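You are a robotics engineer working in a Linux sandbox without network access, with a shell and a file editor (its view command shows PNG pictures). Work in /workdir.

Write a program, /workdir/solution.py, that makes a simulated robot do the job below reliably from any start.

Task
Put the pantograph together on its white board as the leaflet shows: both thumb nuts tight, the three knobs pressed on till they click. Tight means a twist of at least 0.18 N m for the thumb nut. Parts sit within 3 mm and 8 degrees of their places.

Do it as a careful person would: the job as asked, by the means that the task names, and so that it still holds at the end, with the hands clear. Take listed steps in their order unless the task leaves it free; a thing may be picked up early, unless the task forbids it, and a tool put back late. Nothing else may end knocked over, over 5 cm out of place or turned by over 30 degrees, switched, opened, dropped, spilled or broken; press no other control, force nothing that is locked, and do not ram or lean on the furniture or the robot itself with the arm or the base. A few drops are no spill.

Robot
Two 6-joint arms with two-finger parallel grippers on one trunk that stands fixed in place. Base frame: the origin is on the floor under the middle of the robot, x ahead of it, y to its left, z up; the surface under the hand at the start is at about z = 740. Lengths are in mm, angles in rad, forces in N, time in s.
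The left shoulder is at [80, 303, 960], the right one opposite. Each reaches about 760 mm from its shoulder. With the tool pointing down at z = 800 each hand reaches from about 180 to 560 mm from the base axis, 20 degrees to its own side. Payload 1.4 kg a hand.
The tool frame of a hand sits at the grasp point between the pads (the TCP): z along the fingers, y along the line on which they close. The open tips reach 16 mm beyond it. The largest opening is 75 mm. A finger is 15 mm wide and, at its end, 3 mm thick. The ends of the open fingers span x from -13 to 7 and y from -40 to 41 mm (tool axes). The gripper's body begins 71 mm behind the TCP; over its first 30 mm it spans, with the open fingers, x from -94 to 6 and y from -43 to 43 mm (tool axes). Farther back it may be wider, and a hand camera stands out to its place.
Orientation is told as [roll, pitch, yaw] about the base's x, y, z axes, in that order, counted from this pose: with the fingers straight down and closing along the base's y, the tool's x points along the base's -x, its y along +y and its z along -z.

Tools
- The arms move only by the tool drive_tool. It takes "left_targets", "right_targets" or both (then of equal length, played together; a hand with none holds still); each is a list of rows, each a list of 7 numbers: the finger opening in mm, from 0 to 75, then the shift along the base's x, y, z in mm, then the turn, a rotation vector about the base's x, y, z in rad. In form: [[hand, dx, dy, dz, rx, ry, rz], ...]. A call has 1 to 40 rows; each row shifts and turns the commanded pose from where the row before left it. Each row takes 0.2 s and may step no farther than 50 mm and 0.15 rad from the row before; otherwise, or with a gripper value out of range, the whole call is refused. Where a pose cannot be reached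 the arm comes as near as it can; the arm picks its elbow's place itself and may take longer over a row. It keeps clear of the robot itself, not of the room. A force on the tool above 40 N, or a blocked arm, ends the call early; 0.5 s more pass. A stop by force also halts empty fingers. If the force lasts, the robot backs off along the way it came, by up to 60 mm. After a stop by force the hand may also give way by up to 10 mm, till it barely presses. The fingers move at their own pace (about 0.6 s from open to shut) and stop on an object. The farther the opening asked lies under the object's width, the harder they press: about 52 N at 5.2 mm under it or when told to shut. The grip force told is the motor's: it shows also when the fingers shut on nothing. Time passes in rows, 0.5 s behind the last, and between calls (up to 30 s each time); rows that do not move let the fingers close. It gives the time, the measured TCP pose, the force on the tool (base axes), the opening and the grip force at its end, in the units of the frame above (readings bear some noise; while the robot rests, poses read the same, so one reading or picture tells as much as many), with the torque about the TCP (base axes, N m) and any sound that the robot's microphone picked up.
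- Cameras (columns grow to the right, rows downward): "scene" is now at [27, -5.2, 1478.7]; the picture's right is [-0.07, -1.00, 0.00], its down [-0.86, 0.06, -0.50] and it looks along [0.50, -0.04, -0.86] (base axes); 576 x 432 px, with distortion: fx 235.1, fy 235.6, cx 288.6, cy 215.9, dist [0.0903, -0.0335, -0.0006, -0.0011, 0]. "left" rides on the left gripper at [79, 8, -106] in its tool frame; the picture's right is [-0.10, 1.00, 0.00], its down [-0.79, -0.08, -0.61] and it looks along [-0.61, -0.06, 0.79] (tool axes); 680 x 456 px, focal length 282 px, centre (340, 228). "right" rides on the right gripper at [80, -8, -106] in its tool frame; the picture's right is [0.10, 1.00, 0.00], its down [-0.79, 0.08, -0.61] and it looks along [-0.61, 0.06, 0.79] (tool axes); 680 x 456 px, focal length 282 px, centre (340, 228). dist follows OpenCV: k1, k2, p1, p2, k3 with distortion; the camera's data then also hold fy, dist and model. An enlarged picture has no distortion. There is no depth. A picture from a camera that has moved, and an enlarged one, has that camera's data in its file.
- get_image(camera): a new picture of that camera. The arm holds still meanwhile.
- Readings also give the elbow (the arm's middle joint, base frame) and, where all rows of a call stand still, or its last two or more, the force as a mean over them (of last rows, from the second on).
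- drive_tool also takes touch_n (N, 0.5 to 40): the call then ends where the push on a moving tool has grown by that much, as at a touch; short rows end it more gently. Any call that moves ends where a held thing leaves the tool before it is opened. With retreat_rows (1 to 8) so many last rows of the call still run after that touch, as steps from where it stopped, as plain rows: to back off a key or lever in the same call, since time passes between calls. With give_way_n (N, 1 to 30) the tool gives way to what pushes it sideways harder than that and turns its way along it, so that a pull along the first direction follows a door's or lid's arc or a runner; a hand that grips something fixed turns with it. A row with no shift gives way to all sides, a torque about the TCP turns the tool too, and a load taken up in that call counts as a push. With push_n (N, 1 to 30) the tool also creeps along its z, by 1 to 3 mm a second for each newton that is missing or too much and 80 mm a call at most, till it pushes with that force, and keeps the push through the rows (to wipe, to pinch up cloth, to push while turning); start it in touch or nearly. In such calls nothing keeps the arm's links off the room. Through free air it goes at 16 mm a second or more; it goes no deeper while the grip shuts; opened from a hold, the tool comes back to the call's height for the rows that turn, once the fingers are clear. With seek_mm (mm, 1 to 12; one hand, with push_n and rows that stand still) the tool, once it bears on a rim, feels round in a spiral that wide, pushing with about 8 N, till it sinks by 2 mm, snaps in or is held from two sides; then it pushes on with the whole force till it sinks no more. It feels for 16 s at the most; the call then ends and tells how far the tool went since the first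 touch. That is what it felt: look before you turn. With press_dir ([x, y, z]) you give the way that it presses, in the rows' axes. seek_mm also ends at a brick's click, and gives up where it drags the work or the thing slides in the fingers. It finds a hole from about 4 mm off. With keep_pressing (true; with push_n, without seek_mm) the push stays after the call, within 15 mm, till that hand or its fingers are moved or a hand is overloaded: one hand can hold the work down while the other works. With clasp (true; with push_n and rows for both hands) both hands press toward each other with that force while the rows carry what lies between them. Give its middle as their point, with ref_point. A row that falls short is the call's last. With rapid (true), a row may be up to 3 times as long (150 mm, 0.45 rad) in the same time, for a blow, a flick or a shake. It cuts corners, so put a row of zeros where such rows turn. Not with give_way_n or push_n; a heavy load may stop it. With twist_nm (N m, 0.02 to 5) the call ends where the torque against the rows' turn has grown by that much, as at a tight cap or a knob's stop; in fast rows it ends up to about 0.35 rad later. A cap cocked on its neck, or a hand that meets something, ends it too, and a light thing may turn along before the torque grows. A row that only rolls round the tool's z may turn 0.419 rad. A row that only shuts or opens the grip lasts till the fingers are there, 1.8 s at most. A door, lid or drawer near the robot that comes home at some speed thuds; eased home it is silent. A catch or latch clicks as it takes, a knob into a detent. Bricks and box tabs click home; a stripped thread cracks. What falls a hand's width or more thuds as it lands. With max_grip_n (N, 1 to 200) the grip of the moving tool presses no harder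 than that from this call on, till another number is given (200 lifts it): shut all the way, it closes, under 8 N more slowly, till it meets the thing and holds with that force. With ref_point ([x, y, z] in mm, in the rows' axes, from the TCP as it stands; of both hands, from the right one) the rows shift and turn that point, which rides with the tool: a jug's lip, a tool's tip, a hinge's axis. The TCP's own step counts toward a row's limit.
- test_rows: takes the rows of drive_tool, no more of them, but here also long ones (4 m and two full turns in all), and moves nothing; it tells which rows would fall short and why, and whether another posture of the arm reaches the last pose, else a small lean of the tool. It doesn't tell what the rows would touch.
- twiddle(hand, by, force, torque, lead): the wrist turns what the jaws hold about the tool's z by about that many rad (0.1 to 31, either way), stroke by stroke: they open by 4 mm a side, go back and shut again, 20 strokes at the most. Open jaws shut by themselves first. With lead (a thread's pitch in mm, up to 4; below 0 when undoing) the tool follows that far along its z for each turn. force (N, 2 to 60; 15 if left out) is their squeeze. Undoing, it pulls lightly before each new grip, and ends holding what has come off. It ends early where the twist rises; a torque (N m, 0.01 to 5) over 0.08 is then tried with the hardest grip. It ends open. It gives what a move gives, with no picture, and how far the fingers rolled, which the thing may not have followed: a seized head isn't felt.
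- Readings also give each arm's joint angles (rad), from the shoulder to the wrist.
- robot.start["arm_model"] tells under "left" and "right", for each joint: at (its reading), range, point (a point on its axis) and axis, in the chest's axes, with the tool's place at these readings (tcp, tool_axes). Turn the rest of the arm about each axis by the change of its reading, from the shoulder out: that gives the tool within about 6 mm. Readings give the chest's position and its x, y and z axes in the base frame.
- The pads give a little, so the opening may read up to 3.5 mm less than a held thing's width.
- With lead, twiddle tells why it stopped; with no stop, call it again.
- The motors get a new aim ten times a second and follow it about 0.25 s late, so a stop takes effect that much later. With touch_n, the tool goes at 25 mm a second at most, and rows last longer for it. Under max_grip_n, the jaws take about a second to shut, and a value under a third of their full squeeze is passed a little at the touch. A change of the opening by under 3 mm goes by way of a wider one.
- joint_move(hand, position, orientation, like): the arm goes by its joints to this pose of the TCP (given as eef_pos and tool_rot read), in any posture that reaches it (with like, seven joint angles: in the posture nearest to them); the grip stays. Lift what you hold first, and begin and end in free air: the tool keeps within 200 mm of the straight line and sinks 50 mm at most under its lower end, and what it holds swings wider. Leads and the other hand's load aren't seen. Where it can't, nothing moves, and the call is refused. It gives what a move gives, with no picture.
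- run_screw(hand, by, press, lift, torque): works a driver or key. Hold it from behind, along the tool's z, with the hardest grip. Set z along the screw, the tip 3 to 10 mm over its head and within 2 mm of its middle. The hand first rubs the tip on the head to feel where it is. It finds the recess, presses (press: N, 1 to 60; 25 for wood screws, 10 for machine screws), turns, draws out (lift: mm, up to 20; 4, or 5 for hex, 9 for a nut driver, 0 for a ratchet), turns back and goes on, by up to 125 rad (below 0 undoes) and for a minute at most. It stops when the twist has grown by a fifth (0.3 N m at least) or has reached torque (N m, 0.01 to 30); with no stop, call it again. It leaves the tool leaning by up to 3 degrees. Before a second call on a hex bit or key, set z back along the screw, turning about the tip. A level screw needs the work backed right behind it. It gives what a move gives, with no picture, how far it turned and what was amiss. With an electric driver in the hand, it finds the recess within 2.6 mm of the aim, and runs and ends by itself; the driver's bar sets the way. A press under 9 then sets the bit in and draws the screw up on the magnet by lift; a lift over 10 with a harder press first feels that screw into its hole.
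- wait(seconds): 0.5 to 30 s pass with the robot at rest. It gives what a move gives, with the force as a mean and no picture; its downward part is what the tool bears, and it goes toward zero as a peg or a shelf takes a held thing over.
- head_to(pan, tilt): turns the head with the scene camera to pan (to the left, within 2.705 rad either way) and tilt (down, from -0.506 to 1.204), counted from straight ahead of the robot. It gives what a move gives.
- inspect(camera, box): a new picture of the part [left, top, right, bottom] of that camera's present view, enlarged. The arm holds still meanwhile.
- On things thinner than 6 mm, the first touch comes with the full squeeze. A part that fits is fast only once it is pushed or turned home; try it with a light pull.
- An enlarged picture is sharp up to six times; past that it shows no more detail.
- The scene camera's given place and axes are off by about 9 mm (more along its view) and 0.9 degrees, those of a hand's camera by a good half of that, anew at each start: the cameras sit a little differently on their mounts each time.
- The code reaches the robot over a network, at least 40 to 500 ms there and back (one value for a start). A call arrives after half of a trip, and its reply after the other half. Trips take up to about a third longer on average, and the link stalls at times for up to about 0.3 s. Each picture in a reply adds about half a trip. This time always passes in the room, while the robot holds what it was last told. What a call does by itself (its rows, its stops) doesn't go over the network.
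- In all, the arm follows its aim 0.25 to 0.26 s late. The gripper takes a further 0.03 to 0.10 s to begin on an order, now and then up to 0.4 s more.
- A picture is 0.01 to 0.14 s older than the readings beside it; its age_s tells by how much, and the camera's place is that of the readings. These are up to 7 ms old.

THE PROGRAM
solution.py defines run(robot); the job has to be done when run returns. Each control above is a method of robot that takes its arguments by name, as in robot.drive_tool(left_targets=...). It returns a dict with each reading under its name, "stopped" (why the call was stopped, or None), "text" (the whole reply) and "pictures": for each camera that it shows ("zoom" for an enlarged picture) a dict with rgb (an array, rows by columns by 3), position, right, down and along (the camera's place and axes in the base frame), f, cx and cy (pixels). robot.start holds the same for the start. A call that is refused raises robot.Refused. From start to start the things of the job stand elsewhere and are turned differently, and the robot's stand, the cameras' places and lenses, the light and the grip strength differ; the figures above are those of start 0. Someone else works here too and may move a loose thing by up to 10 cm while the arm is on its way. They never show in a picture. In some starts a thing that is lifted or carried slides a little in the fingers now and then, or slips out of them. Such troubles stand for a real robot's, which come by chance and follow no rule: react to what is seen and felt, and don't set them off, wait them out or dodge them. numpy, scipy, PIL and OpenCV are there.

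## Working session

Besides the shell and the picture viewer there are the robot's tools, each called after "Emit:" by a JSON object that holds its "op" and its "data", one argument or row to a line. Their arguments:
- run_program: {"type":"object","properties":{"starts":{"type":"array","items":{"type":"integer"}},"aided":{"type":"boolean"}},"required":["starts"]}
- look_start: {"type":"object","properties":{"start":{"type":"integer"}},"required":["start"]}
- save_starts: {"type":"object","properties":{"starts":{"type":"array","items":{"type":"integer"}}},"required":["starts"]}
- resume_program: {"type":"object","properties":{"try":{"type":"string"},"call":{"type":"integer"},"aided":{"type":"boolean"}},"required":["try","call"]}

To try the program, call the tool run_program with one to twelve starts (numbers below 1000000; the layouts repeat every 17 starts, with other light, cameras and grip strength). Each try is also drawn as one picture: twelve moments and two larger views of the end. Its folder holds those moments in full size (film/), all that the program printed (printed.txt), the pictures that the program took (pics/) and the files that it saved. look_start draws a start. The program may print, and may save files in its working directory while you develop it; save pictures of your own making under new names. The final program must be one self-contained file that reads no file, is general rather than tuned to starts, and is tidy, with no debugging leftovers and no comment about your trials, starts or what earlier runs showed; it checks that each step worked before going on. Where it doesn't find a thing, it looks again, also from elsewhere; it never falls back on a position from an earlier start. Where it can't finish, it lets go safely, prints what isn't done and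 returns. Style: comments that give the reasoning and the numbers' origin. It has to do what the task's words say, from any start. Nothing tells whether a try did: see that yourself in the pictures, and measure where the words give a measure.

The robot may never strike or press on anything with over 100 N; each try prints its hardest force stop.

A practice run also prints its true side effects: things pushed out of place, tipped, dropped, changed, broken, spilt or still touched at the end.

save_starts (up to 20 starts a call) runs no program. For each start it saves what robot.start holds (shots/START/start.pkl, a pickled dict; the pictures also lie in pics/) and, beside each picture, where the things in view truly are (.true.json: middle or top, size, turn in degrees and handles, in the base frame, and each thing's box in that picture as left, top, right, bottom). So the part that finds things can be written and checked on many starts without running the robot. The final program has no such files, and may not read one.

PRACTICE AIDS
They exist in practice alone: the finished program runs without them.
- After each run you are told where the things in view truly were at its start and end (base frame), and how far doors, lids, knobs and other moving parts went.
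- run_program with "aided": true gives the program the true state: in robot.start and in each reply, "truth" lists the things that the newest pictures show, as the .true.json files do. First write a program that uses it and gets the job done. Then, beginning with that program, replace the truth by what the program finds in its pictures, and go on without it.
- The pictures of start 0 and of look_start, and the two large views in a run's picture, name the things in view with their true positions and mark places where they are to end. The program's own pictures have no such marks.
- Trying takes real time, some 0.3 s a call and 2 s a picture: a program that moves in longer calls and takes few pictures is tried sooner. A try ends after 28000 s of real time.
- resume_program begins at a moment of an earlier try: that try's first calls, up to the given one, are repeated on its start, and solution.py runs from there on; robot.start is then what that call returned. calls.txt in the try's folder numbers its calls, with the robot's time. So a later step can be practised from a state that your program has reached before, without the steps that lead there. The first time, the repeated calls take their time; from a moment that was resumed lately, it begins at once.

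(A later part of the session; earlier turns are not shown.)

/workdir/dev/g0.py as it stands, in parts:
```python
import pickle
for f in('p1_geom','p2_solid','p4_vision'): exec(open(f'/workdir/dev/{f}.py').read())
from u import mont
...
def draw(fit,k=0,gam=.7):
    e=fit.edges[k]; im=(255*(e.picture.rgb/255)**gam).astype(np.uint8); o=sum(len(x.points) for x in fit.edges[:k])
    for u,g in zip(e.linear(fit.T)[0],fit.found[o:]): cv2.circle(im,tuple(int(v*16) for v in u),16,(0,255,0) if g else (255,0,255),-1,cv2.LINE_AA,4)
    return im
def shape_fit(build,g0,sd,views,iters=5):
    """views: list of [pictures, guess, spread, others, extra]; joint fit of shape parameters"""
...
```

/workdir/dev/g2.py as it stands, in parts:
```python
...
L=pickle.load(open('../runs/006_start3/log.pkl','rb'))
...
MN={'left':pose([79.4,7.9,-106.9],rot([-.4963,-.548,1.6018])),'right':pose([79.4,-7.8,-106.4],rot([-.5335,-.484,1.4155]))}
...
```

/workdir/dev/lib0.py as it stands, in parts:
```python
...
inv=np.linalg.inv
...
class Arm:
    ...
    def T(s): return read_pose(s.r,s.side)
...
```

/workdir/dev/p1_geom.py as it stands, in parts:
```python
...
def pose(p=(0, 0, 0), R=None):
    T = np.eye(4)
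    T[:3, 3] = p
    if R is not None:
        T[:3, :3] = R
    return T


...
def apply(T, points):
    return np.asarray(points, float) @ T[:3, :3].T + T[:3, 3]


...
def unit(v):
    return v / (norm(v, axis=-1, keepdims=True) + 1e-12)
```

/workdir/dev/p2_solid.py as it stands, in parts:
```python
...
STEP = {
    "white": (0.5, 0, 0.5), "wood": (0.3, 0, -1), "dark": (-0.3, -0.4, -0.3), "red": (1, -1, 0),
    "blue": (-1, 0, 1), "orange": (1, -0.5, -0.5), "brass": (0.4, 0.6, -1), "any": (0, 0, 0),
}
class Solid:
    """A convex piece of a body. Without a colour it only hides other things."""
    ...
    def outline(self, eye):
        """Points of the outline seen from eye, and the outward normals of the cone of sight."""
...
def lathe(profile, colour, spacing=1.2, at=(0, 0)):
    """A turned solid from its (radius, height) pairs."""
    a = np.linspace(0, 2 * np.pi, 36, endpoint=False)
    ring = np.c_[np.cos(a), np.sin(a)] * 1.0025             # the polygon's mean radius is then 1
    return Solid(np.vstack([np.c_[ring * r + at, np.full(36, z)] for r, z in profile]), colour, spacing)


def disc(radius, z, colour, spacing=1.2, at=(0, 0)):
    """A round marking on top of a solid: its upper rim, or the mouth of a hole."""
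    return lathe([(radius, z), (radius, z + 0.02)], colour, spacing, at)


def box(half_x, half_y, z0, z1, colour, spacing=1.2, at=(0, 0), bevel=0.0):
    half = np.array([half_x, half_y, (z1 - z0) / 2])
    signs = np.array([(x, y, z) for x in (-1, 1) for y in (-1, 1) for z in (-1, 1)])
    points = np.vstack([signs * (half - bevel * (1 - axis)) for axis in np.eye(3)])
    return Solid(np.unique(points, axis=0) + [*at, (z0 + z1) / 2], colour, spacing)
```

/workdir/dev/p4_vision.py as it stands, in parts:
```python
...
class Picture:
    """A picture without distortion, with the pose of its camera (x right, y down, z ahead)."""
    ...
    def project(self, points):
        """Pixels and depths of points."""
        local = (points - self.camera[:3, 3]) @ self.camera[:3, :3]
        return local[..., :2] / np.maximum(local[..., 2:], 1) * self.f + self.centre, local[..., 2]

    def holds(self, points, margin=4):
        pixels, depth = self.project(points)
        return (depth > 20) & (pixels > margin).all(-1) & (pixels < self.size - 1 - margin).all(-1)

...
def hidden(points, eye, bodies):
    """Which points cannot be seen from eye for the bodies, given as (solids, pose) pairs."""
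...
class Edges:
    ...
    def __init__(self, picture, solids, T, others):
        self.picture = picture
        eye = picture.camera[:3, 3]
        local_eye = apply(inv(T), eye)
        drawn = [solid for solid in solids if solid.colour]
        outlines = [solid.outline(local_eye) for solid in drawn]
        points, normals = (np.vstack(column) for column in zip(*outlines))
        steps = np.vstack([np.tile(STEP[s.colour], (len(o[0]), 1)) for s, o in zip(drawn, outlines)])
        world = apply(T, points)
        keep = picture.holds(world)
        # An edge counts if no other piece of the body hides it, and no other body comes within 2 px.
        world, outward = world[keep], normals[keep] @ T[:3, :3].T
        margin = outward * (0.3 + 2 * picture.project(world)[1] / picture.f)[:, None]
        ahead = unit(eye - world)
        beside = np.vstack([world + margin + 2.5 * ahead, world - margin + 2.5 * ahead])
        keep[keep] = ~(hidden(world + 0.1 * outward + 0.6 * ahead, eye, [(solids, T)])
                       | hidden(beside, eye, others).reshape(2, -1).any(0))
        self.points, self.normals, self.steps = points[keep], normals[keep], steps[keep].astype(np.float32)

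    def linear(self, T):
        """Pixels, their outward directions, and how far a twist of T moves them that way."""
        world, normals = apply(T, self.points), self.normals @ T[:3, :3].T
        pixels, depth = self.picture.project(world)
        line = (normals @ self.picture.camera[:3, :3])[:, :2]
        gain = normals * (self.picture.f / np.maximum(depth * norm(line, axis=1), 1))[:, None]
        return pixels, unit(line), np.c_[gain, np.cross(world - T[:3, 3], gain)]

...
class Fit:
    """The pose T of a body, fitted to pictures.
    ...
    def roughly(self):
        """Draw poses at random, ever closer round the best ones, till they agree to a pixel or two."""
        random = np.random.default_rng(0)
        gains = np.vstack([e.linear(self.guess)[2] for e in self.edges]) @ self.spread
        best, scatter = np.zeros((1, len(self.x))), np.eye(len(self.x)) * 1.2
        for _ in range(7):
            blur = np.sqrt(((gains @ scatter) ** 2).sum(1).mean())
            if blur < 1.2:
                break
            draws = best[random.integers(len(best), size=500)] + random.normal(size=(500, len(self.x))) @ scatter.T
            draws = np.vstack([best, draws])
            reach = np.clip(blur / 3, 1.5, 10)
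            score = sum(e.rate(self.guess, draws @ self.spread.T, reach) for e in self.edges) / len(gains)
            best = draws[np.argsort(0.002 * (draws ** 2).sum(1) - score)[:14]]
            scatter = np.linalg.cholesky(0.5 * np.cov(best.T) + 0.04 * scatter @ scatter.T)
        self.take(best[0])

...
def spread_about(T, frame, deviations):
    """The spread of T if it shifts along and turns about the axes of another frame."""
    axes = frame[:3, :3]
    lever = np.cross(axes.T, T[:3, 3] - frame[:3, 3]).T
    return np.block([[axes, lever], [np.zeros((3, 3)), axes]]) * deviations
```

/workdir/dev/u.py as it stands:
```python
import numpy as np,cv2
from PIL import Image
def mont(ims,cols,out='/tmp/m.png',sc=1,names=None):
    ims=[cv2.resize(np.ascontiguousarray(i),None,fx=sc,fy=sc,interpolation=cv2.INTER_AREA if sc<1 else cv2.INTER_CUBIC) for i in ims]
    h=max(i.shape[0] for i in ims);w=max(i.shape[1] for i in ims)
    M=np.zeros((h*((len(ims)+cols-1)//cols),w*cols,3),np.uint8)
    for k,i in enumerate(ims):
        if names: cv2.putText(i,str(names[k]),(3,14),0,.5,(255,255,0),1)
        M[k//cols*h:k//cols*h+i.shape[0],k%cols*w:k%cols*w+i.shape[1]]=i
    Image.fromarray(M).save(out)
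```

View /tmp/m.png

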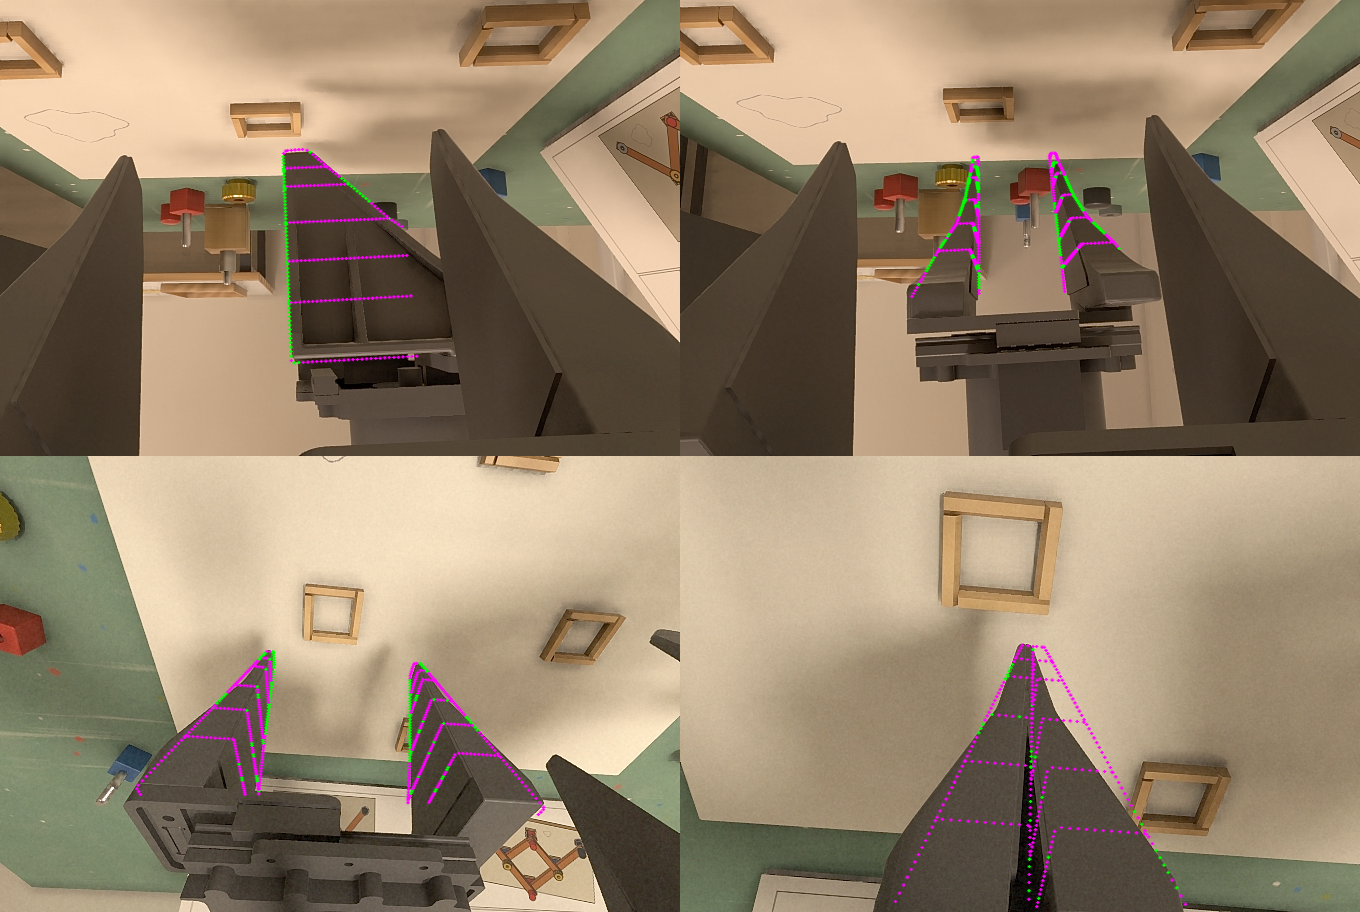

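```bash
cd /workdir/dev && python3 - <<'EOF'
s=open('p4_vision.py').read()
a=s.index("        drawn = [solid"); b=s.index("    def linear(self, T)")
s=s[:a]+'''        drawn = [solid for solid in solids if solid.colour]
        outlines = [solid.outline(local_eye) for solid in drawn]
        points, normals = (np.vstack(column) for column in zip(*outlines))
        colours = np.repeat([solid.colour for solid in drawn], [len(o[0]) for o in outlines])
        keep = picture.holds(apply(T, points))
        points, normals, colours = points[keep], normals[keep], colours[keep]
        world, outward = apply(T, points), normals @ T[:3, :3].T
        ahead = unit(eye - world)
        # An edge counts if no other piece of the body hides it, no other body comes within 2 px
        # of it, and no piece of the same colour lies behind it.
        margin = outward * (0.3 + 2 * picture.project(world)[1] / picture.f)[:, None]
        beside = np.vstack([world + margin + 2.5 * ahead, world - margin + 2.5 * ahead])
        lost = hidden(world + 0.1 * outward + 0.6 * ahead, eye, [(solids, T)])
        lost |= hidden(beside, eye, others).reshape(2, -1).any(0)
        dark = colours == "dark"
        lost[dark] |= hidden((world + 0.5 * outward - 100 * ahead)[dark], eye,
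                             [([solid for solid in drawn if solid.colour == "dark"], T)])
        self.points, self.normals = points[~lost], normals[~lost]
        self.steps = np.array([STEP[colour] for colour in colours[~lost]], np.float32)

'''+s[b:]
open('p4_vision.py','w').write(s)
EOF
cat > g3.py <<'EOF'
from g2 import *
cams=pickle.load(open('cams6.pkl','rb'))
Z=np.array([16,15.5,14,6,-2,-10,-18,-28,-40,-56,-64.])
def finger(g,w):
    xf=g[0]+g[1]*(16-Z)/80-np.r_[1.8,.6,[0]*9]; yi=g[2]+g[3]*(16-Z)/80; xb=np.maximum(g[4]-g[5]*(16-Z)/80,g[6])+np.r_[1,[0]*10]
    t=np.r_[g[7]-.4,g[7],g[7:15],g[14]]; Zs=np.r_[Z[:-2],g[15],g[16]]
    S=[]
    for s in(-1,1):
        sec=[[(x,s*(w/2+y),z) for x in(xf[i],xb[i]) for y in(yi[i],t[i])] for i,z in enumerate(Zs)]
        S+=[Solid(sum(sec[a:b+1],[]),'dark',1.5) for a,b in[(0,3),(3,4),(4,5),(5,6),(6,7),(7,8),(8,10)]]
    S.append(box(52,w/2+24,-120,-62,None,at=(-43,0)))
    return S
f0=np.r_[6.3,0,0,2,-5,82,-82, 2.3,3,4,5.5,8,12,18,29,-56,-64]
fs=np.r_[.3,1,.2,1,1,3,4, .5,.5,1,1,1,2,2,2,2,2]
V=[]
def rel(own,tag): return MN['right']@inv(cams[own])@cams[tag]
fat=[Solid(np.vstack([s.points+d for d in 7*np.vstack([np.eye(3),-np.eye(3)])])) for s in finger(f0,75)]
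for own,side in(('own75','side75'),('own0','side0'),('own_y0.6','side_y0.6'),('own_y1.57','side_y1.57')):
    w=L[own]['r']['right_width']; Tl=rel(own,side)@inv(MN['left'])
    V.append([[Picture(d,rel(own,side)) for d in L[side]['z']]+[Picture(d,MN['right']) for d in L[own]['z']+[L[own]['full']]],pose([-6,1,3.6]),np.array([2,2,2,.008,.008,.008]),[(fat,Tl)],round(w,1)])
for own in('own40','own20'): V.append([[Picture(d,MN['right']) for d in L[own]['z']+[L[own]['full']]],pose([-6,1,3.6]),np.array([2,2,2,.008,.008,.008]),[],round(L[own]['r']['right_width'],1)])
for st in range(17):
    s=pickle.load(open(f'../shots/{st}/start.pkl','rb'))
    for sd in MN: V.append([[Picture(s['pictures'][sd],MN[sd])],np.eye(4),spread_about(np.eye(4),MN[sd],[3,3,5,.007,.007,.007]),[],75])
g,e,F=shape_fit(finger,f0,fs,V,7)
print(g,e,sep='\n')
for f in F[:6]: print(round(f.support,2),gap(np.eye(4),f.T)*[1,1,1,57,57,57],f.doubt*[1,1,1,57,57,57])
E=np.array([np.r_[gap(np.eye(4),inv(MN[sd])@inv(f.T)@MN[sd])*[1,1,1,57,57,57],f.support] for f,sd in zip(F[6:],list(MN)*17)]); print(E.mean(0),E.std(0),E.min(0),E.max(0))
print(np.mean([gap(np.eye(4),f.T) for f in F[6:]],0)*[1,1,1,57,57,57])
mont([draw(F[v],k) for v,k in[(2,0),(3,0),(0,3),(1,2)]],2)
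EOF
rm -f /tmp/m*.png; export OMP_NUM_THREADS=1; time python3 g3.py
```

```text
[  6.06   1.04  -0.15   2.97  -6.07  69.37 -82.     2.12   3.66   4.89   6.5    8.42  13.69  17.55  29.13 -57.26 -62.91]
[0.25 0.07 0.01 0.04 0.25 0.19 4.   0.06 0.06 0.06 0.06 0.06 0.06 0.07 0.07 0.13 0.06]
0.81 [-4.45  3.22  3.64 -0.12  0.15  1.25] [0.02 0.03 0.06 0.06 0.05 0.02]
0.77 [-5.05  2.76  3.36 -0.26  0.28  0.59] [0.02 0.05 0.05 0.1  0.05 0.13]
0.64 [-3.97  2.55  3.55 -0.54  0.62 -0.07] [0.07 0.06 0.05 0.08 0.12 0.11]
0.57 [-4.44  3.09  4.93 -0.08  1.14  0.33] [0.12 0.03 0.08 0.07 0.11 0.08]
0.71 [-3.99  2.5   3.71 -0.4   0.29 -0.19] [0.1  0.04 0.21 0.08 0.15 0.12]
0.68 [-3.68  2.52  4.08 -0.23  0.42 -0.07] [0.14 0.03 0.28 0.07 0.17 0.09]
[ 0.61 -1.77 -0.28 -0.14  0.03 -0.02  0.81] [2.92 2.67 5.61 0.2  0.29 0.33 0.02] [ -3.84  -7.08 -10.73  -0.56  -0.5   -0.7    0.77] [ 8.33  3.47 10.64  0.24  0.63  0.7   0.84]
[-1.34 -0.59 -0.68  0.    0.15  0.03]
real	0m14.807s
user	0m11.993s
sys	0m2.122s
```

View /tmp/m.png

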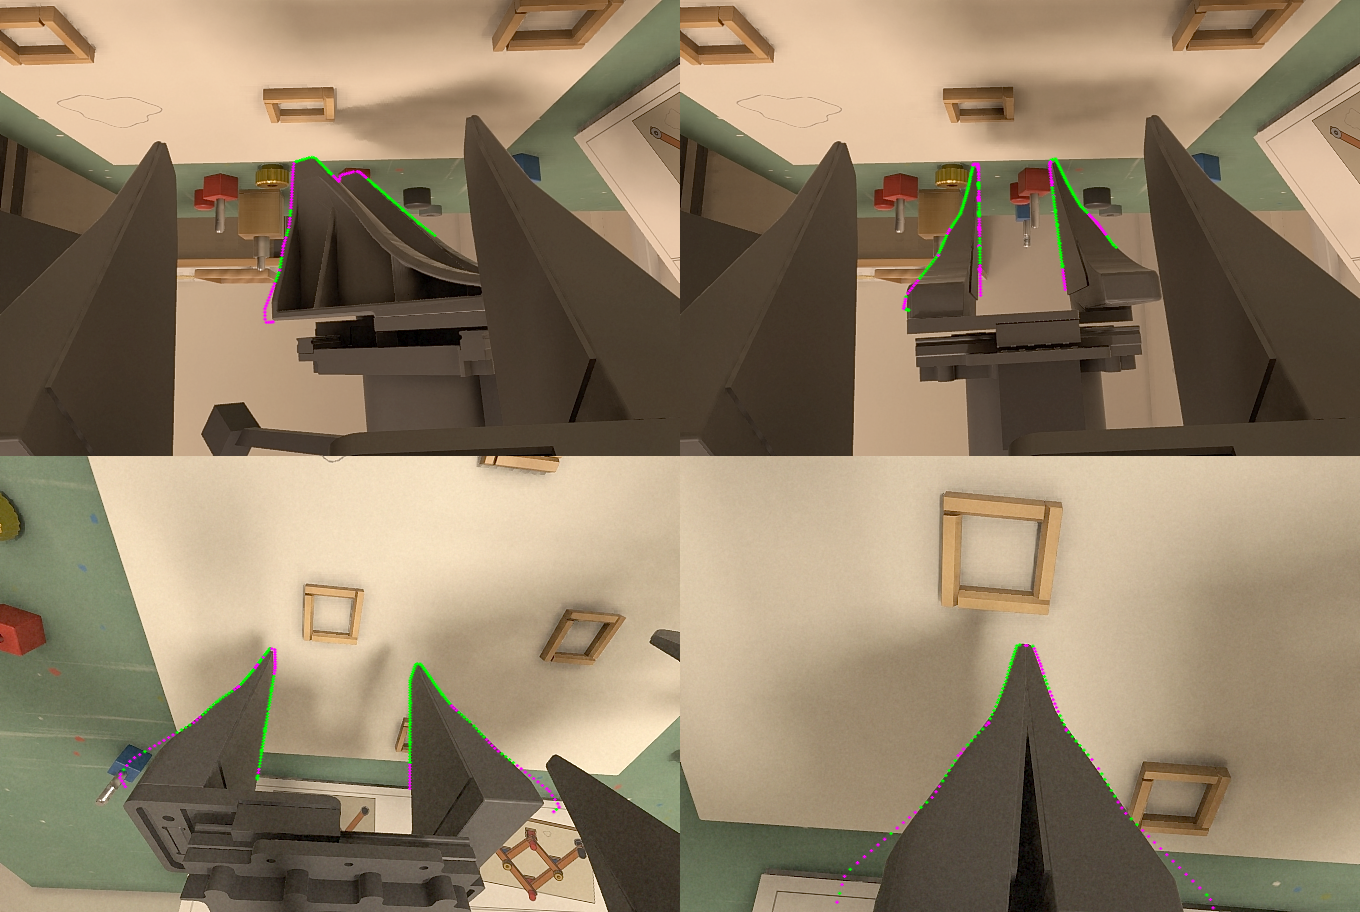

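```bash
cd /workdir/dev && python3 - <<'EOF'
s=open('g3.py').read()
a=s.index("Z=np.array"); b=s.index("V=[]")
s=s[:a]+'''Z=np.array([16,15.5,14,4,-6,-16,-26,-38,-57,-62.])
def finger(g,w):
    u=(16-Z)/73
    xf=6.5-np.r_[1.8,.6,[0]*8]; yi=g[0]+g[1]*u; xb=g[2]-g[3]*u+np.r_[1,[0]*9]; u=np.minimum(u,1)
    tf=g[4]+g[5]*u+g[6]*u*u; tb=np.r_[g[7],g[7],g[7:14],g[13]]; yib=g[0]+g[14]*u
    S=[]
    for s in(-1,1):
        sec=[[(x,s*(w/2+y),z) for x,y in((xf[i],yi[i]),(xf[i],tf[i]),(xb[i],yib[i]),(xb[i],tb[i]))] for i,z in enumerate(Z)]
        S+=[Solid(sum(sec[a:b+1],[]),'dark',1.5) for a,b in[(0,3),(3,4),(4,5),(5,6),(6,7),(7,9)]]
    S.append(box(52,w/2+24,-120,-61,None,at=(-43,0)))
    return S
f0=np.r_[-.1,2.6,-5.5,70,2.1,14,10, 2.1,3.5,5,8,13,19,26,2.6]
fs=np.r_[.2,1,1,3,.4,5,5, .4,1,1,2,2,2,3,1]
'''+s[b:]
s=s.replace("pose([-6,1,3.6])","pose([-5,2.5,3.6])").replace("g,e,F=shape_fit(finger,f0,fs,V,7)","g,e,F=shape_fit(finger,f0,fs,V[:6],6)\ng,e,F=shape_fit(finger,g,fs,V[:6],6)\ng,e,F=shape_fit(finger,g,fs,V,7)")
open('g3.py','w').write(s)
EOF
rm -f /tmp/m*.png; export OMP_NUM_THREADS=1; time python3 g3.py; python3 -c "
from PIL import Image; i=Image.open('/tmp/m.png'); i.resize((1020,684)).save('/tmp/m.png')"
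```

```text
[ 0.1   3.16 -5.51 64.79  2.16  8.91 15.65  0.52  5.05  4.38  9.02 11.36 18.78 25.68  2.9 ]
[0.01 0.06 0.07 0.21 0.04 0.12 0.09 0.1  0.07 0.05 0.12 0.1  0.2  0.11 0.05]
0.84 [-4.72  3.14  3.7   0.09 -0.64  1.26] [0.02 0.03 0.06 0.06 0.05 0.02]
0.53 [-5.43  3.24  3.09 -0.98  0.15 -1.39] [0.04 0.05 0.06 0.09 0.07 0.12]
0.63 [-4.81  2.57  3.46 -0.41 -0.26 -0.  ] [0.07 0.06 0.06 0.09 0.13 0.12]
0.47 [-5.73  3.32  5.46 -0.08 -0.62  1.08] [0.11 0.03 0.08 0.06 0.13 0.07]
0.71 [-5.62  2.72  6.31 -0.5   0.14 -0.17] [0.11 0.05 0.2  0.07 0.14 0.13]
0.73 [-6.67  2.88  9.14 -0.36  0.91 -0.21] [0.14 0.04 0.2  0.06 0.16 0.1 ]
[ 0.58 -0.83 -1.9   0.22  0.03 -0.05  0.82] [2.98 2.68 5.62 0.19 0.25 0.34 0.03] [ -3.64  -6.36 -12.55  -0.24  -0.43  -0.74   0.75] [8.4  4.24 9.01 0.62 0.5  0.8  0.86]
[-2.25 -0.57  0.67 -0.01 -0.21  0.06]
real	0m20.761s
user	0m16.978s
sys	0m2.955s
```

View /tmp/m.png

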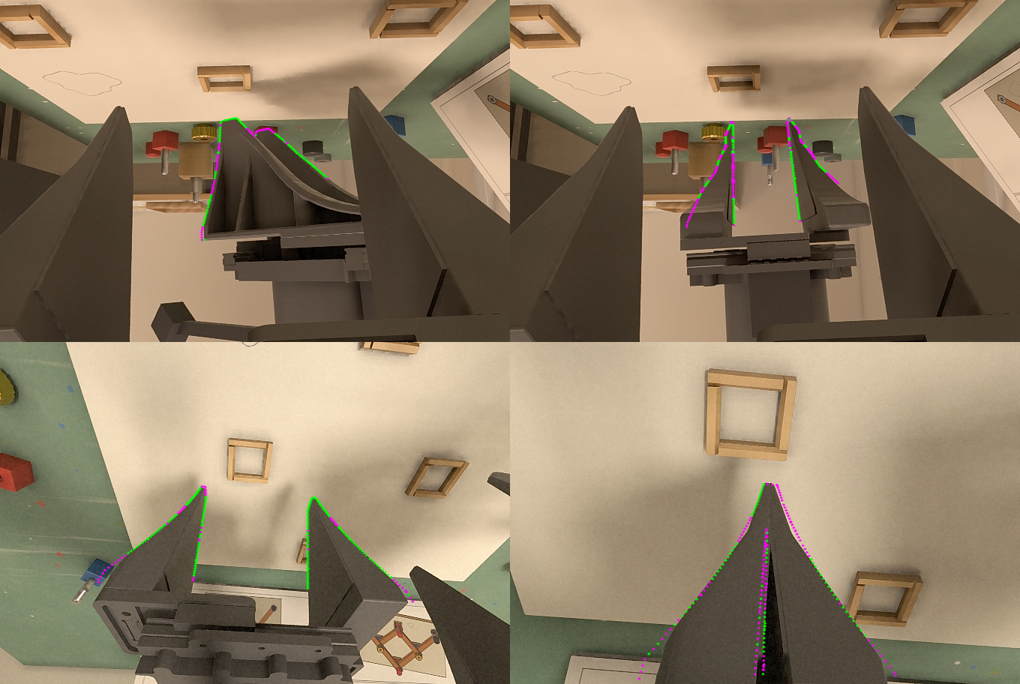

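```bash
cd /workdir/dev && cat > p3_parts.py <<'EOF'
# The sizes of the kit and of the gripper are measured ones (outlines fitted to close pictures).
TABLE = -14.0                           # the board is 14 thick
STEP_X, STEP_Y = 94.43, 77.82           # from one joint of the pantograph to the next
HOLE_PITCH = np.hypot(STEP_X, STEP_Y)
JOINT = {name: np.array([-88.05 + i * STEP_X, j * STEP_Y]) for name, i, j in [
    ("anchor", 0, 2), ("near", 0, 0), ("lead", 0, -2), ("left", 1, 1), ("right", 1, -1), ("far", 2, 0)]}
POCKETS = ("far", "left", "right", "near")
FOOT_TOP, BAR_THICK = 20.0, 9.0
LOWER_TOP, UPPER_TOP = FOOT_TOP + BAR_THICK, FOOT_TOP + 2 * BAR_THICK


def pin(z0, z1, tip, at=(0, 0)):
    """A steel pin, 8 thick, that tapers to the radius tip."""
    return [lathe([(4, z0), (4, z1 - 2.8), (2.6 + 0.35 * tip, z1 - 1.4), (tip, z1)], "any", at=at),
            disc(tip, z1, "any", at=at)]


def foot(colour, height, tip):
    return [box(11, 11, 0, FOOT_TOP, colour, 0.8, bevel=0.55)] + pin(FOOT_TOP, height, tip)


def knob(radius, colour):
    return [lathe([(radius, 0), (radius, 15.7), (0.85 * radius, 17.4), (0.5 * radius, 17.9), (0.1, 18)], colour, 0.6)]


def bar(holes):
    return ([box(holes[-1] + 13.8, 10, 0, BAR_THICK, "orange", 2.0, bevel=0.2)]
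            + [disc(4.6, BAR_THICK, "hole", 0.8, (x, 0)) for x in holes])


BOARD = ([box(135, 195, -0.02, 0, "white", 4)]
         + [box(16.6, 16.6, 0, 5.6, "wood", 2, JOINT[name]) for name in POCKETS]
         + [lathe([(15.8, 0), (15.8, 5.2)], "dark", 2, JOINT["anchor"]),
            lathe([(10.8, 5.2), (10.8, FOOT_TOP)], "dark", 2, JOINT["anchor"])]
         + pin(FOOT_TOP, 40, 2.4, JOINT["anchor"]))

SHAPE = {
    "pivot foot": foot("red", 49, 2.4),
    "threaded foot": foot("blue", 50, 3.0),
    "long bar": bar([-HOLE_PITCH, 0, HOLE_PITCH]),
    "short bar": bar([-HOLE_PITCH / 2, HOLE_PITCH / 2]),
    "thumb nut": [lathe([(12.6, 4.5), (13.2, 5.3), (13.2, 15.2), (12.3, 16)], "brass"),
                  disc(12.3, 16, "any", 0.8), disc(4.25, 16, "hole", 0.6)],
    "pivot knob": knob(10, "red"),
    "anchor knob": knob(13.5, "dark"),
    "lead holder": [lathe([(1, 0), (4, 8), (4, 38)], "any"), lathe([(8, 38), (8, 58)], "any"),
                    disc(8, 58, "any", 0.8)] + pin(58, 71, 2.4),
    "ring weight": [lathe([(13, 0), (13, 10)], "any"), disc(13, 10, "any", 0.8), disc(4.5, 10, "any", 0.6)],
    "holder block": [box(20, 20, 0, 44, "orange", 2.0, bevel=0.3)],
}


def finger(side, y=0.0):
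    """One finger in the tool's frame: a blade with a straight front edge that thickens toward its root."""
    sections = []
    for z, front, thick in [(16, 4.3, 1.7), (15.5, 5.5, 2.1), (14, 6.1, 2.2), (6, 6.2, 3.6), (-2, 6.3, 4.9),
                            (-10, 6.4, 6.5), (-18, 6.5, 8.6), (-28, 6.6, 12.5), (-40, 7, 18), (-63, 7, 30)]:
        inner, back = 0.037 * (16 - z) - 0.1, -6 - 0.87 * (16 - z)
        sections.append([(x, side * (y + t), z) for x in (front, back) for t in (inner, thick)])
    return [Solid(np.vstack(sections[a:b + 1]), "dark" if b < 8 else None, 0.8)
            for a, b in [(0, 3), (3, 4), (4, 5), (5, 6), (6, 7), (7, 8), (8, 9)]]


FINGERS = {side: finger(side) for side in (-1, 1)}
PALM = [box(52, 56, -120, -59, None, at=(-43, 0))]


def gripper(T, width):
    """The gripper as bodies that hide things."""
    return [(PALM, T)] + [(FINGERS[side], T @ pose([0, side * width / 2, 0])) for side in (-1, 1)]


EOF
sed -i 's/"dark": (-0.3, -0.4, -0.3), "red": (1, -1, 0),/"dark": (-0.3, -0.4, -0.3), "hole": (-0.6, -0.4, 0),/; s/    "blue": (-1, 0, 1), "orange"/    "red": (1, -1, 0), "blue": (-1, 0, 1), "orange"/' p2_solid.py
sed -i "s/('p1_geom','p2_solid','p4_vision')/('p1_geom','p2_solid','p3_parts','p4_vision')/" g0.py
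sed -i 's/reach = np.clip(blur \/ 3, 1.5, 10)/reach = np.clip(blur \/ 3, 1.5, 20)/' p4_vision.py
cat > t1.py <<'EOF'
from g0 import *
import time
out=pickle.load(open('fix5b.pkl','rb'))
MN={'left':pose([79.4,7.9,-106.9],rot([-.4963,-.548,1.6018])),'right':pose([79.4,-7.8,-106.4],rot([-.5335,-.484,1.4155]))}
OPEN=finger(-1,37.5)+finger(1,37.5)
for st in out:
    D=pickle.load(open(f'../runs/005_start{st}/log.pkl','rb')); B=pose(np.r_[D['bc']+[10,8],754]); o=[];t=time.time();E={'left':[],'right':[]}
    for r,l in list(zip(out[st]['res'],D['log']))[::4]:
        M=MN[r['side']]; F=Fit([Picture(l['pic'],M)],OPEN,np.eye(4),spread_about(np.eye(4),M,[4,4,6,.005,.005,.005])); M=inv(F.T)@M; E[r['side']].append(np.r_[F.T[:3,3],F.support])
        C=inv(B)@r['Cr']; F=Fit([Picture(l['pic'],C)],BOARD,np.eye(4),spread_about(np.eye(4),C,[10,10,10,.05,.05,.05]),gripper(C@inv(M),75))
        o.append(f"{F.support:.2f}/{norm(gap(inv(F.T)@C,r['C'])[:3]):.1f}")
    print(st,round(time.time()-t,1),*o); print([(np.median(e,0),np.std(e,0)) for e in E.values()])
EOF
export OMP_NUM_THREADS=1; python3 t1.py; grep -o '"pantograph leaflet", "centre[^}]*' ../shots/*/pics/*.true.json | head -5
```

```text
0 2.3 0.88/1.7 0.94/1.0 0.97/0.4 0.94/0.5 0.94/0.7 0.94/0.5 0.96/17.2 0.95/0.5 0.88/1.3 0.88/1.4 0.91/0.4 0.93/0.4 0.89/0.5 0.92/0.4 0.90/0.5 0.96/0.5 0.96/0.5 0.87/0.4 0.91/0.3 0.90/0.4
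[(array([ 4.31, -0.93, -0.36,  0.95]), array([0.05, 0.03, 0.1 , 0.03])), (array([ 4.28,  2.12, -6.95,  0.92]), array([0.02, 0.04, 0.11, 0.03]))]
3 2.5 0.91/0.5 0.94/0.4 0.92/0.2 0.94/0.4 0.92/0.4 0.91/0.6 0.97/0.4 0.94/0.6 0.97/0.4 0.97/0.4 0.93/0.5 0.96/0.4 0.96/0.4 0.87/0.5 0.90/0.4 0.96/0.6 0.95/0.7 0.90/0.4 0.96/0.6 0.95/0.5
[(array([-0.33,  1.44, -2.49,  0.93]), array([0.01, 0.04, 0.08, 0.01])), (array([-4.28,  2.47,  3.59,  0.86]), array([0.68, 0.24, 1.32, 0.11]))]
7 1.8 0.94/0.7 0.90/0.5 0.95/0.4 0.94/0.6 0.89/0.5 0.92/0.5 0.93/0.7 0.98/0.4 1.00/0.4 1.00/0.4 0.94/0.6 0.93/0.4 0.96/70.4 0.95/0.7 0.93/42.2 0.98/0.4 0.90/0.4 0.95/0.6 0.93/0.4 0.92/0.5
[(array([ 2.17, -1.43, -4.22,  0.92]), array([0.04, 0.09, 0.16, 0.04])), (array([-2.96, -8.72, -0.35,  0.91]), array([0.03, 0.05, 0.14, 0.12]))]
10 1.7 0.85/1.2 0.85/0.5 0.90/0.3 0.87/0.6 0.87/0.7 0.87/0.5 0.84/0.8 0.84/0.6 0.94/0.4 0.93/0.5 0.85/0.8 0.97/0.7 0.89/0.6 0.89/0.6 0.87/1.5 0.94/0.5 0.86/0.5 0.85/0.5 0.90/0.6 0.89/0.8
[(array([-8.68, -1.54,  6.89,  0.97]), array([0.04, 0.06, 0.13, 0.03])), (array([-0.04, -4.27,  3.26,  0.96]), array([0.09, 0.12, 0.33, 0.08]))]
12 1.8 0.89/1.2 0.95/0.5 0.95/0.4 0.95/0.6 0.95/0.5 0.91/0.4 0.94/0.5 0.95/0.5 1.00/0.3 1.00/0.3 0.96/0.3 0.95/0.8 0.87/0.5 0.94/0.7 0.96/0.2 0.94/0.6 0.93/1.1 0.87/0.4 0.88/1.2 0.86/1.0
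[(array([ 3.83, -3.74, -9.75,  0.91]), array([0.03, 0.06, 0.17, 0.04])), (array([ 0.39,  0.44, -1.78,  0.93]), array([0.03, 0.04, 0.17, 0.05]))]
```

```bash
cd /workdir; ls; ls dev; cat dev/p1_geom.py dev/p2_solid.py
```

```text
dev
mont.py
pics
runs
shots
solution.py
start0
b0.py
b1.py
b2.py
cams6.pkl
e1.py
e2.py
e3.py
fix5.pkl
fix5b.pkl
g0.py
g1.py
g2.py
g3.py
lib0.py
p1_geom.py
p2_solid.py
p3_parts.py
p4_vision.py
t1.py
u.py
"""Put the pantograph together on its white board, in the order of the leaflet.

The arms are soft and their readings are degrees off, while the parts fit to a millimetre. So all
is done by sight: the outlines of known shapes (board, fingers, parts) are fitted to the pictures.
The board serves as the target on which each arm is calibrated, and as the frame of all places:
origin in the middle of its top, x away from the robot, y to the left, z up. Lengths are in mm.
"""
import cv2
import numpy as np
from scipy.spatial import ConvexHull
from scipy.spatial.transform import Rotation

cv2.setNumThreads(1)
inv = np.linalg.inv
norm = np.linalg.norm


class Trouble(Exception):
    """A step did not work; the message says what was seen or felt."""


# ---------------------------------------------------------------------------------------------
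# Poses (4 x 4 matrices)
# ---------------------------------------------------------------------------------------------

DOWN = np.diag([-1.0, 1.0, -1.0])       # the tool's axes with the fingers straight down


def rot(vector):
    return cv2.Rodrigues(np.asarray(vector, float))[0]


def rotvec(R):
    return Rotation.from_matrix(R).as_rotvec()


def pose(p=(0, 0, 0), R=None):
    T = np.eye(4)
    T[:3, 3] = p
    if R is not None:
        T[:3, :3] = R
    return T


def upright(p, yaw=0.0):
    return pose(p, rot([0, 0, yaw]))


def apply(T, points):
    return np.asarray(points, float) @ T[:3, :3].T + T[:3, 3]


def moved(T, twist):
    """T shifted by twist[:3] and turned about its own origin by twist[3:], in the world's axes."""
    return pose(T[:3, 3] + twist[:3], rot(twist[3:]) @ T[:3, :3])


def gap(T, goal):
    """The twist that takes T to goal."""
    return np.r_[goal[:3, 3] - T[:3, 3], rotvec(goal[:3, :3] @ T[:3, :3].T)]


def raised(T, height):
    return pose([0, 0, height]) @ T


def yaw_of(T):
    return np.arctan2(T[1, 0], T[0, 0])


def tilt_of(T):
    return np.arccos(np.clip(T[2, 2], -1, 1))


def wrap(angle, period=2 * np.pi):
    return (angle + period / 2) % period - period / 2


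def unit(v):
    return v / (norm(v, axis=-1, keepdims=True) + 1e-12)


# ---------------------------------------------------------------------------------------------
# Shapes
# ---------------------------------------------------------------------------------------------

# How a material differs from all that may lie behind it, as weights on the step of log R, G, B
# across its outline. A step of logarithms is blind to exposure and colour cast. Steel mirrors its
# surroundings, so any step counts for it.
STEP = {
    "white": (0.5, 0, 0.5), "wood": (0.3, 0, -1), "dark": (-0.3, -0.4, -0.3), "hole": (-0.6, -0.4, 0),
    "red": (1, -1, 0), "blue": (-1, 0, 1), "orange": (1, -0.5, -0.5), "brass": (0.4, 0.6, -1), "any": (0, 0, 0),
}


class Solid:
    """A convex piece of a body. Without a colour it only hides other things."""

    def __init__(self, points, colour=None, spacing=1.2):
        self.points = np.asarray(points, float)
        self.colour, self.spacing = colour, spacing
        self.centre = self.points.mean(0)
        self.radius = norm(self.points - self.centre, axis=1).max()
        hull = ConvexHull(self.points)
        self.hides = hull.volume > 0.02 * hull.area         # a mere marking hides nothing
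        self.faces = hull.equations
        self.planes = np.unique(self.faces.round(3), axis=0)
        face, corner = np.nonzero(hull.neighbors > np.arange(len(self.faces))[:, None])
        self.between = np.c_[face, hull.neighbors[face, corner]]
        self.ends = [self.points[hull.simplices[face, (corner + k) % 3]] for k in (1, 2)]

    def outline(self, eye):
        """Points of the outline seen from eye, and the outward normals of the cone of sight."""
        facing = (self.faces[:, :3] @ eye + self.faces[:, 3] > 0)[self.between]
        rim = facing[:, 0] != facing[:, 1]
        a, b = self.ends[0][rim], self.ends[1][rim]
        if not len(a):
            return a, a
        across = unit(np.cross(self.centre - eye, [0.31, 0.53, 0.79]))
        middle = (a + b) / 2 - self.centre
        order = np.argsort(np.arctan2(middle @ across, middle @ unit(np.cross(across, self.centre - eye))))
        a, b = a[order], b[order]
        length = norm(b - a, axis=1)
        end = np.cumsum(length)
        s = np.arange(self.spacing / 2, end[-1], self.spacing)
        i = np.searchsorted(end, s)
        points = b[i] + (a[i] - b[i]) * ((end[i] - s) / length[i])[:, None]
        normals = unit(np.cross(points - eye, b[i] - a[i]))
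        return points, normals * np.sign(((points - self.centre) * normals).sum(1))[:, None]

    def covers(self, points, eye):
        """Which of the points lie in or behind this solid."""
        ray = eye - points
        along = np.clip(((self.centre - points) * ray).sum(1) / (ray * ray).sum(1), 0, 1)
        near = norm(points + along[:, None] * ray - self.centre, axis=1) < self.radius
        if near.any():
            height = points[near] @ self.planes[:, :3].T + self.planes[:, 3]
            rise = ray[near] @ self.planes[:, :3].T + 1e-9
            t = -height / rise
            near[near] = np.where(rise < 0, t, 0).max(1) < np.where(rise > 0, t, 1).min(1)
        return near


def lathe(profile, colour, spacing=1.2, at=(0, 0)):
    """A turned solid from its (radius, height) pairs."""
    a = np.linspace(0, 2 * np.pi, 36, endpoint=False)
    ring = np.c_[np.cos(a), np.sin(a)] * 1.0025             # the polygon's mean radius is then 1
    return Solid(np.vstack([np.c_[ring * r + at, np.full(36, z)] for r, z in profile]), colour, spacing)


def disc(radius, z, colour, spacing=1.2, at=(0, 0)):
    """A round marking on top of a solid: its upper rim, or the mouth of a hole."""
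    return lathe([(radius, z), (radius, z + 0.02)], colour, spacing, at)


def box(half_x, half_y, z0, z1, colour, spacing=1.2, at=(0, 0), bevel=0.0):
    half = np.array([half_x, half_y, (z1 - z0) / 2])
    signs = np.array([(x, y, z) for x in (-1, 1) for y in (-1, 1) for z in (-1, 1)])
    points = np.vstack([signs * (half - bevel * (1 - axis)) for axis in np.eye(3)])
    return Solid(np.unique(points, axis=0) + [*at, (z0 + z1) / 2], colour, spacing)
```

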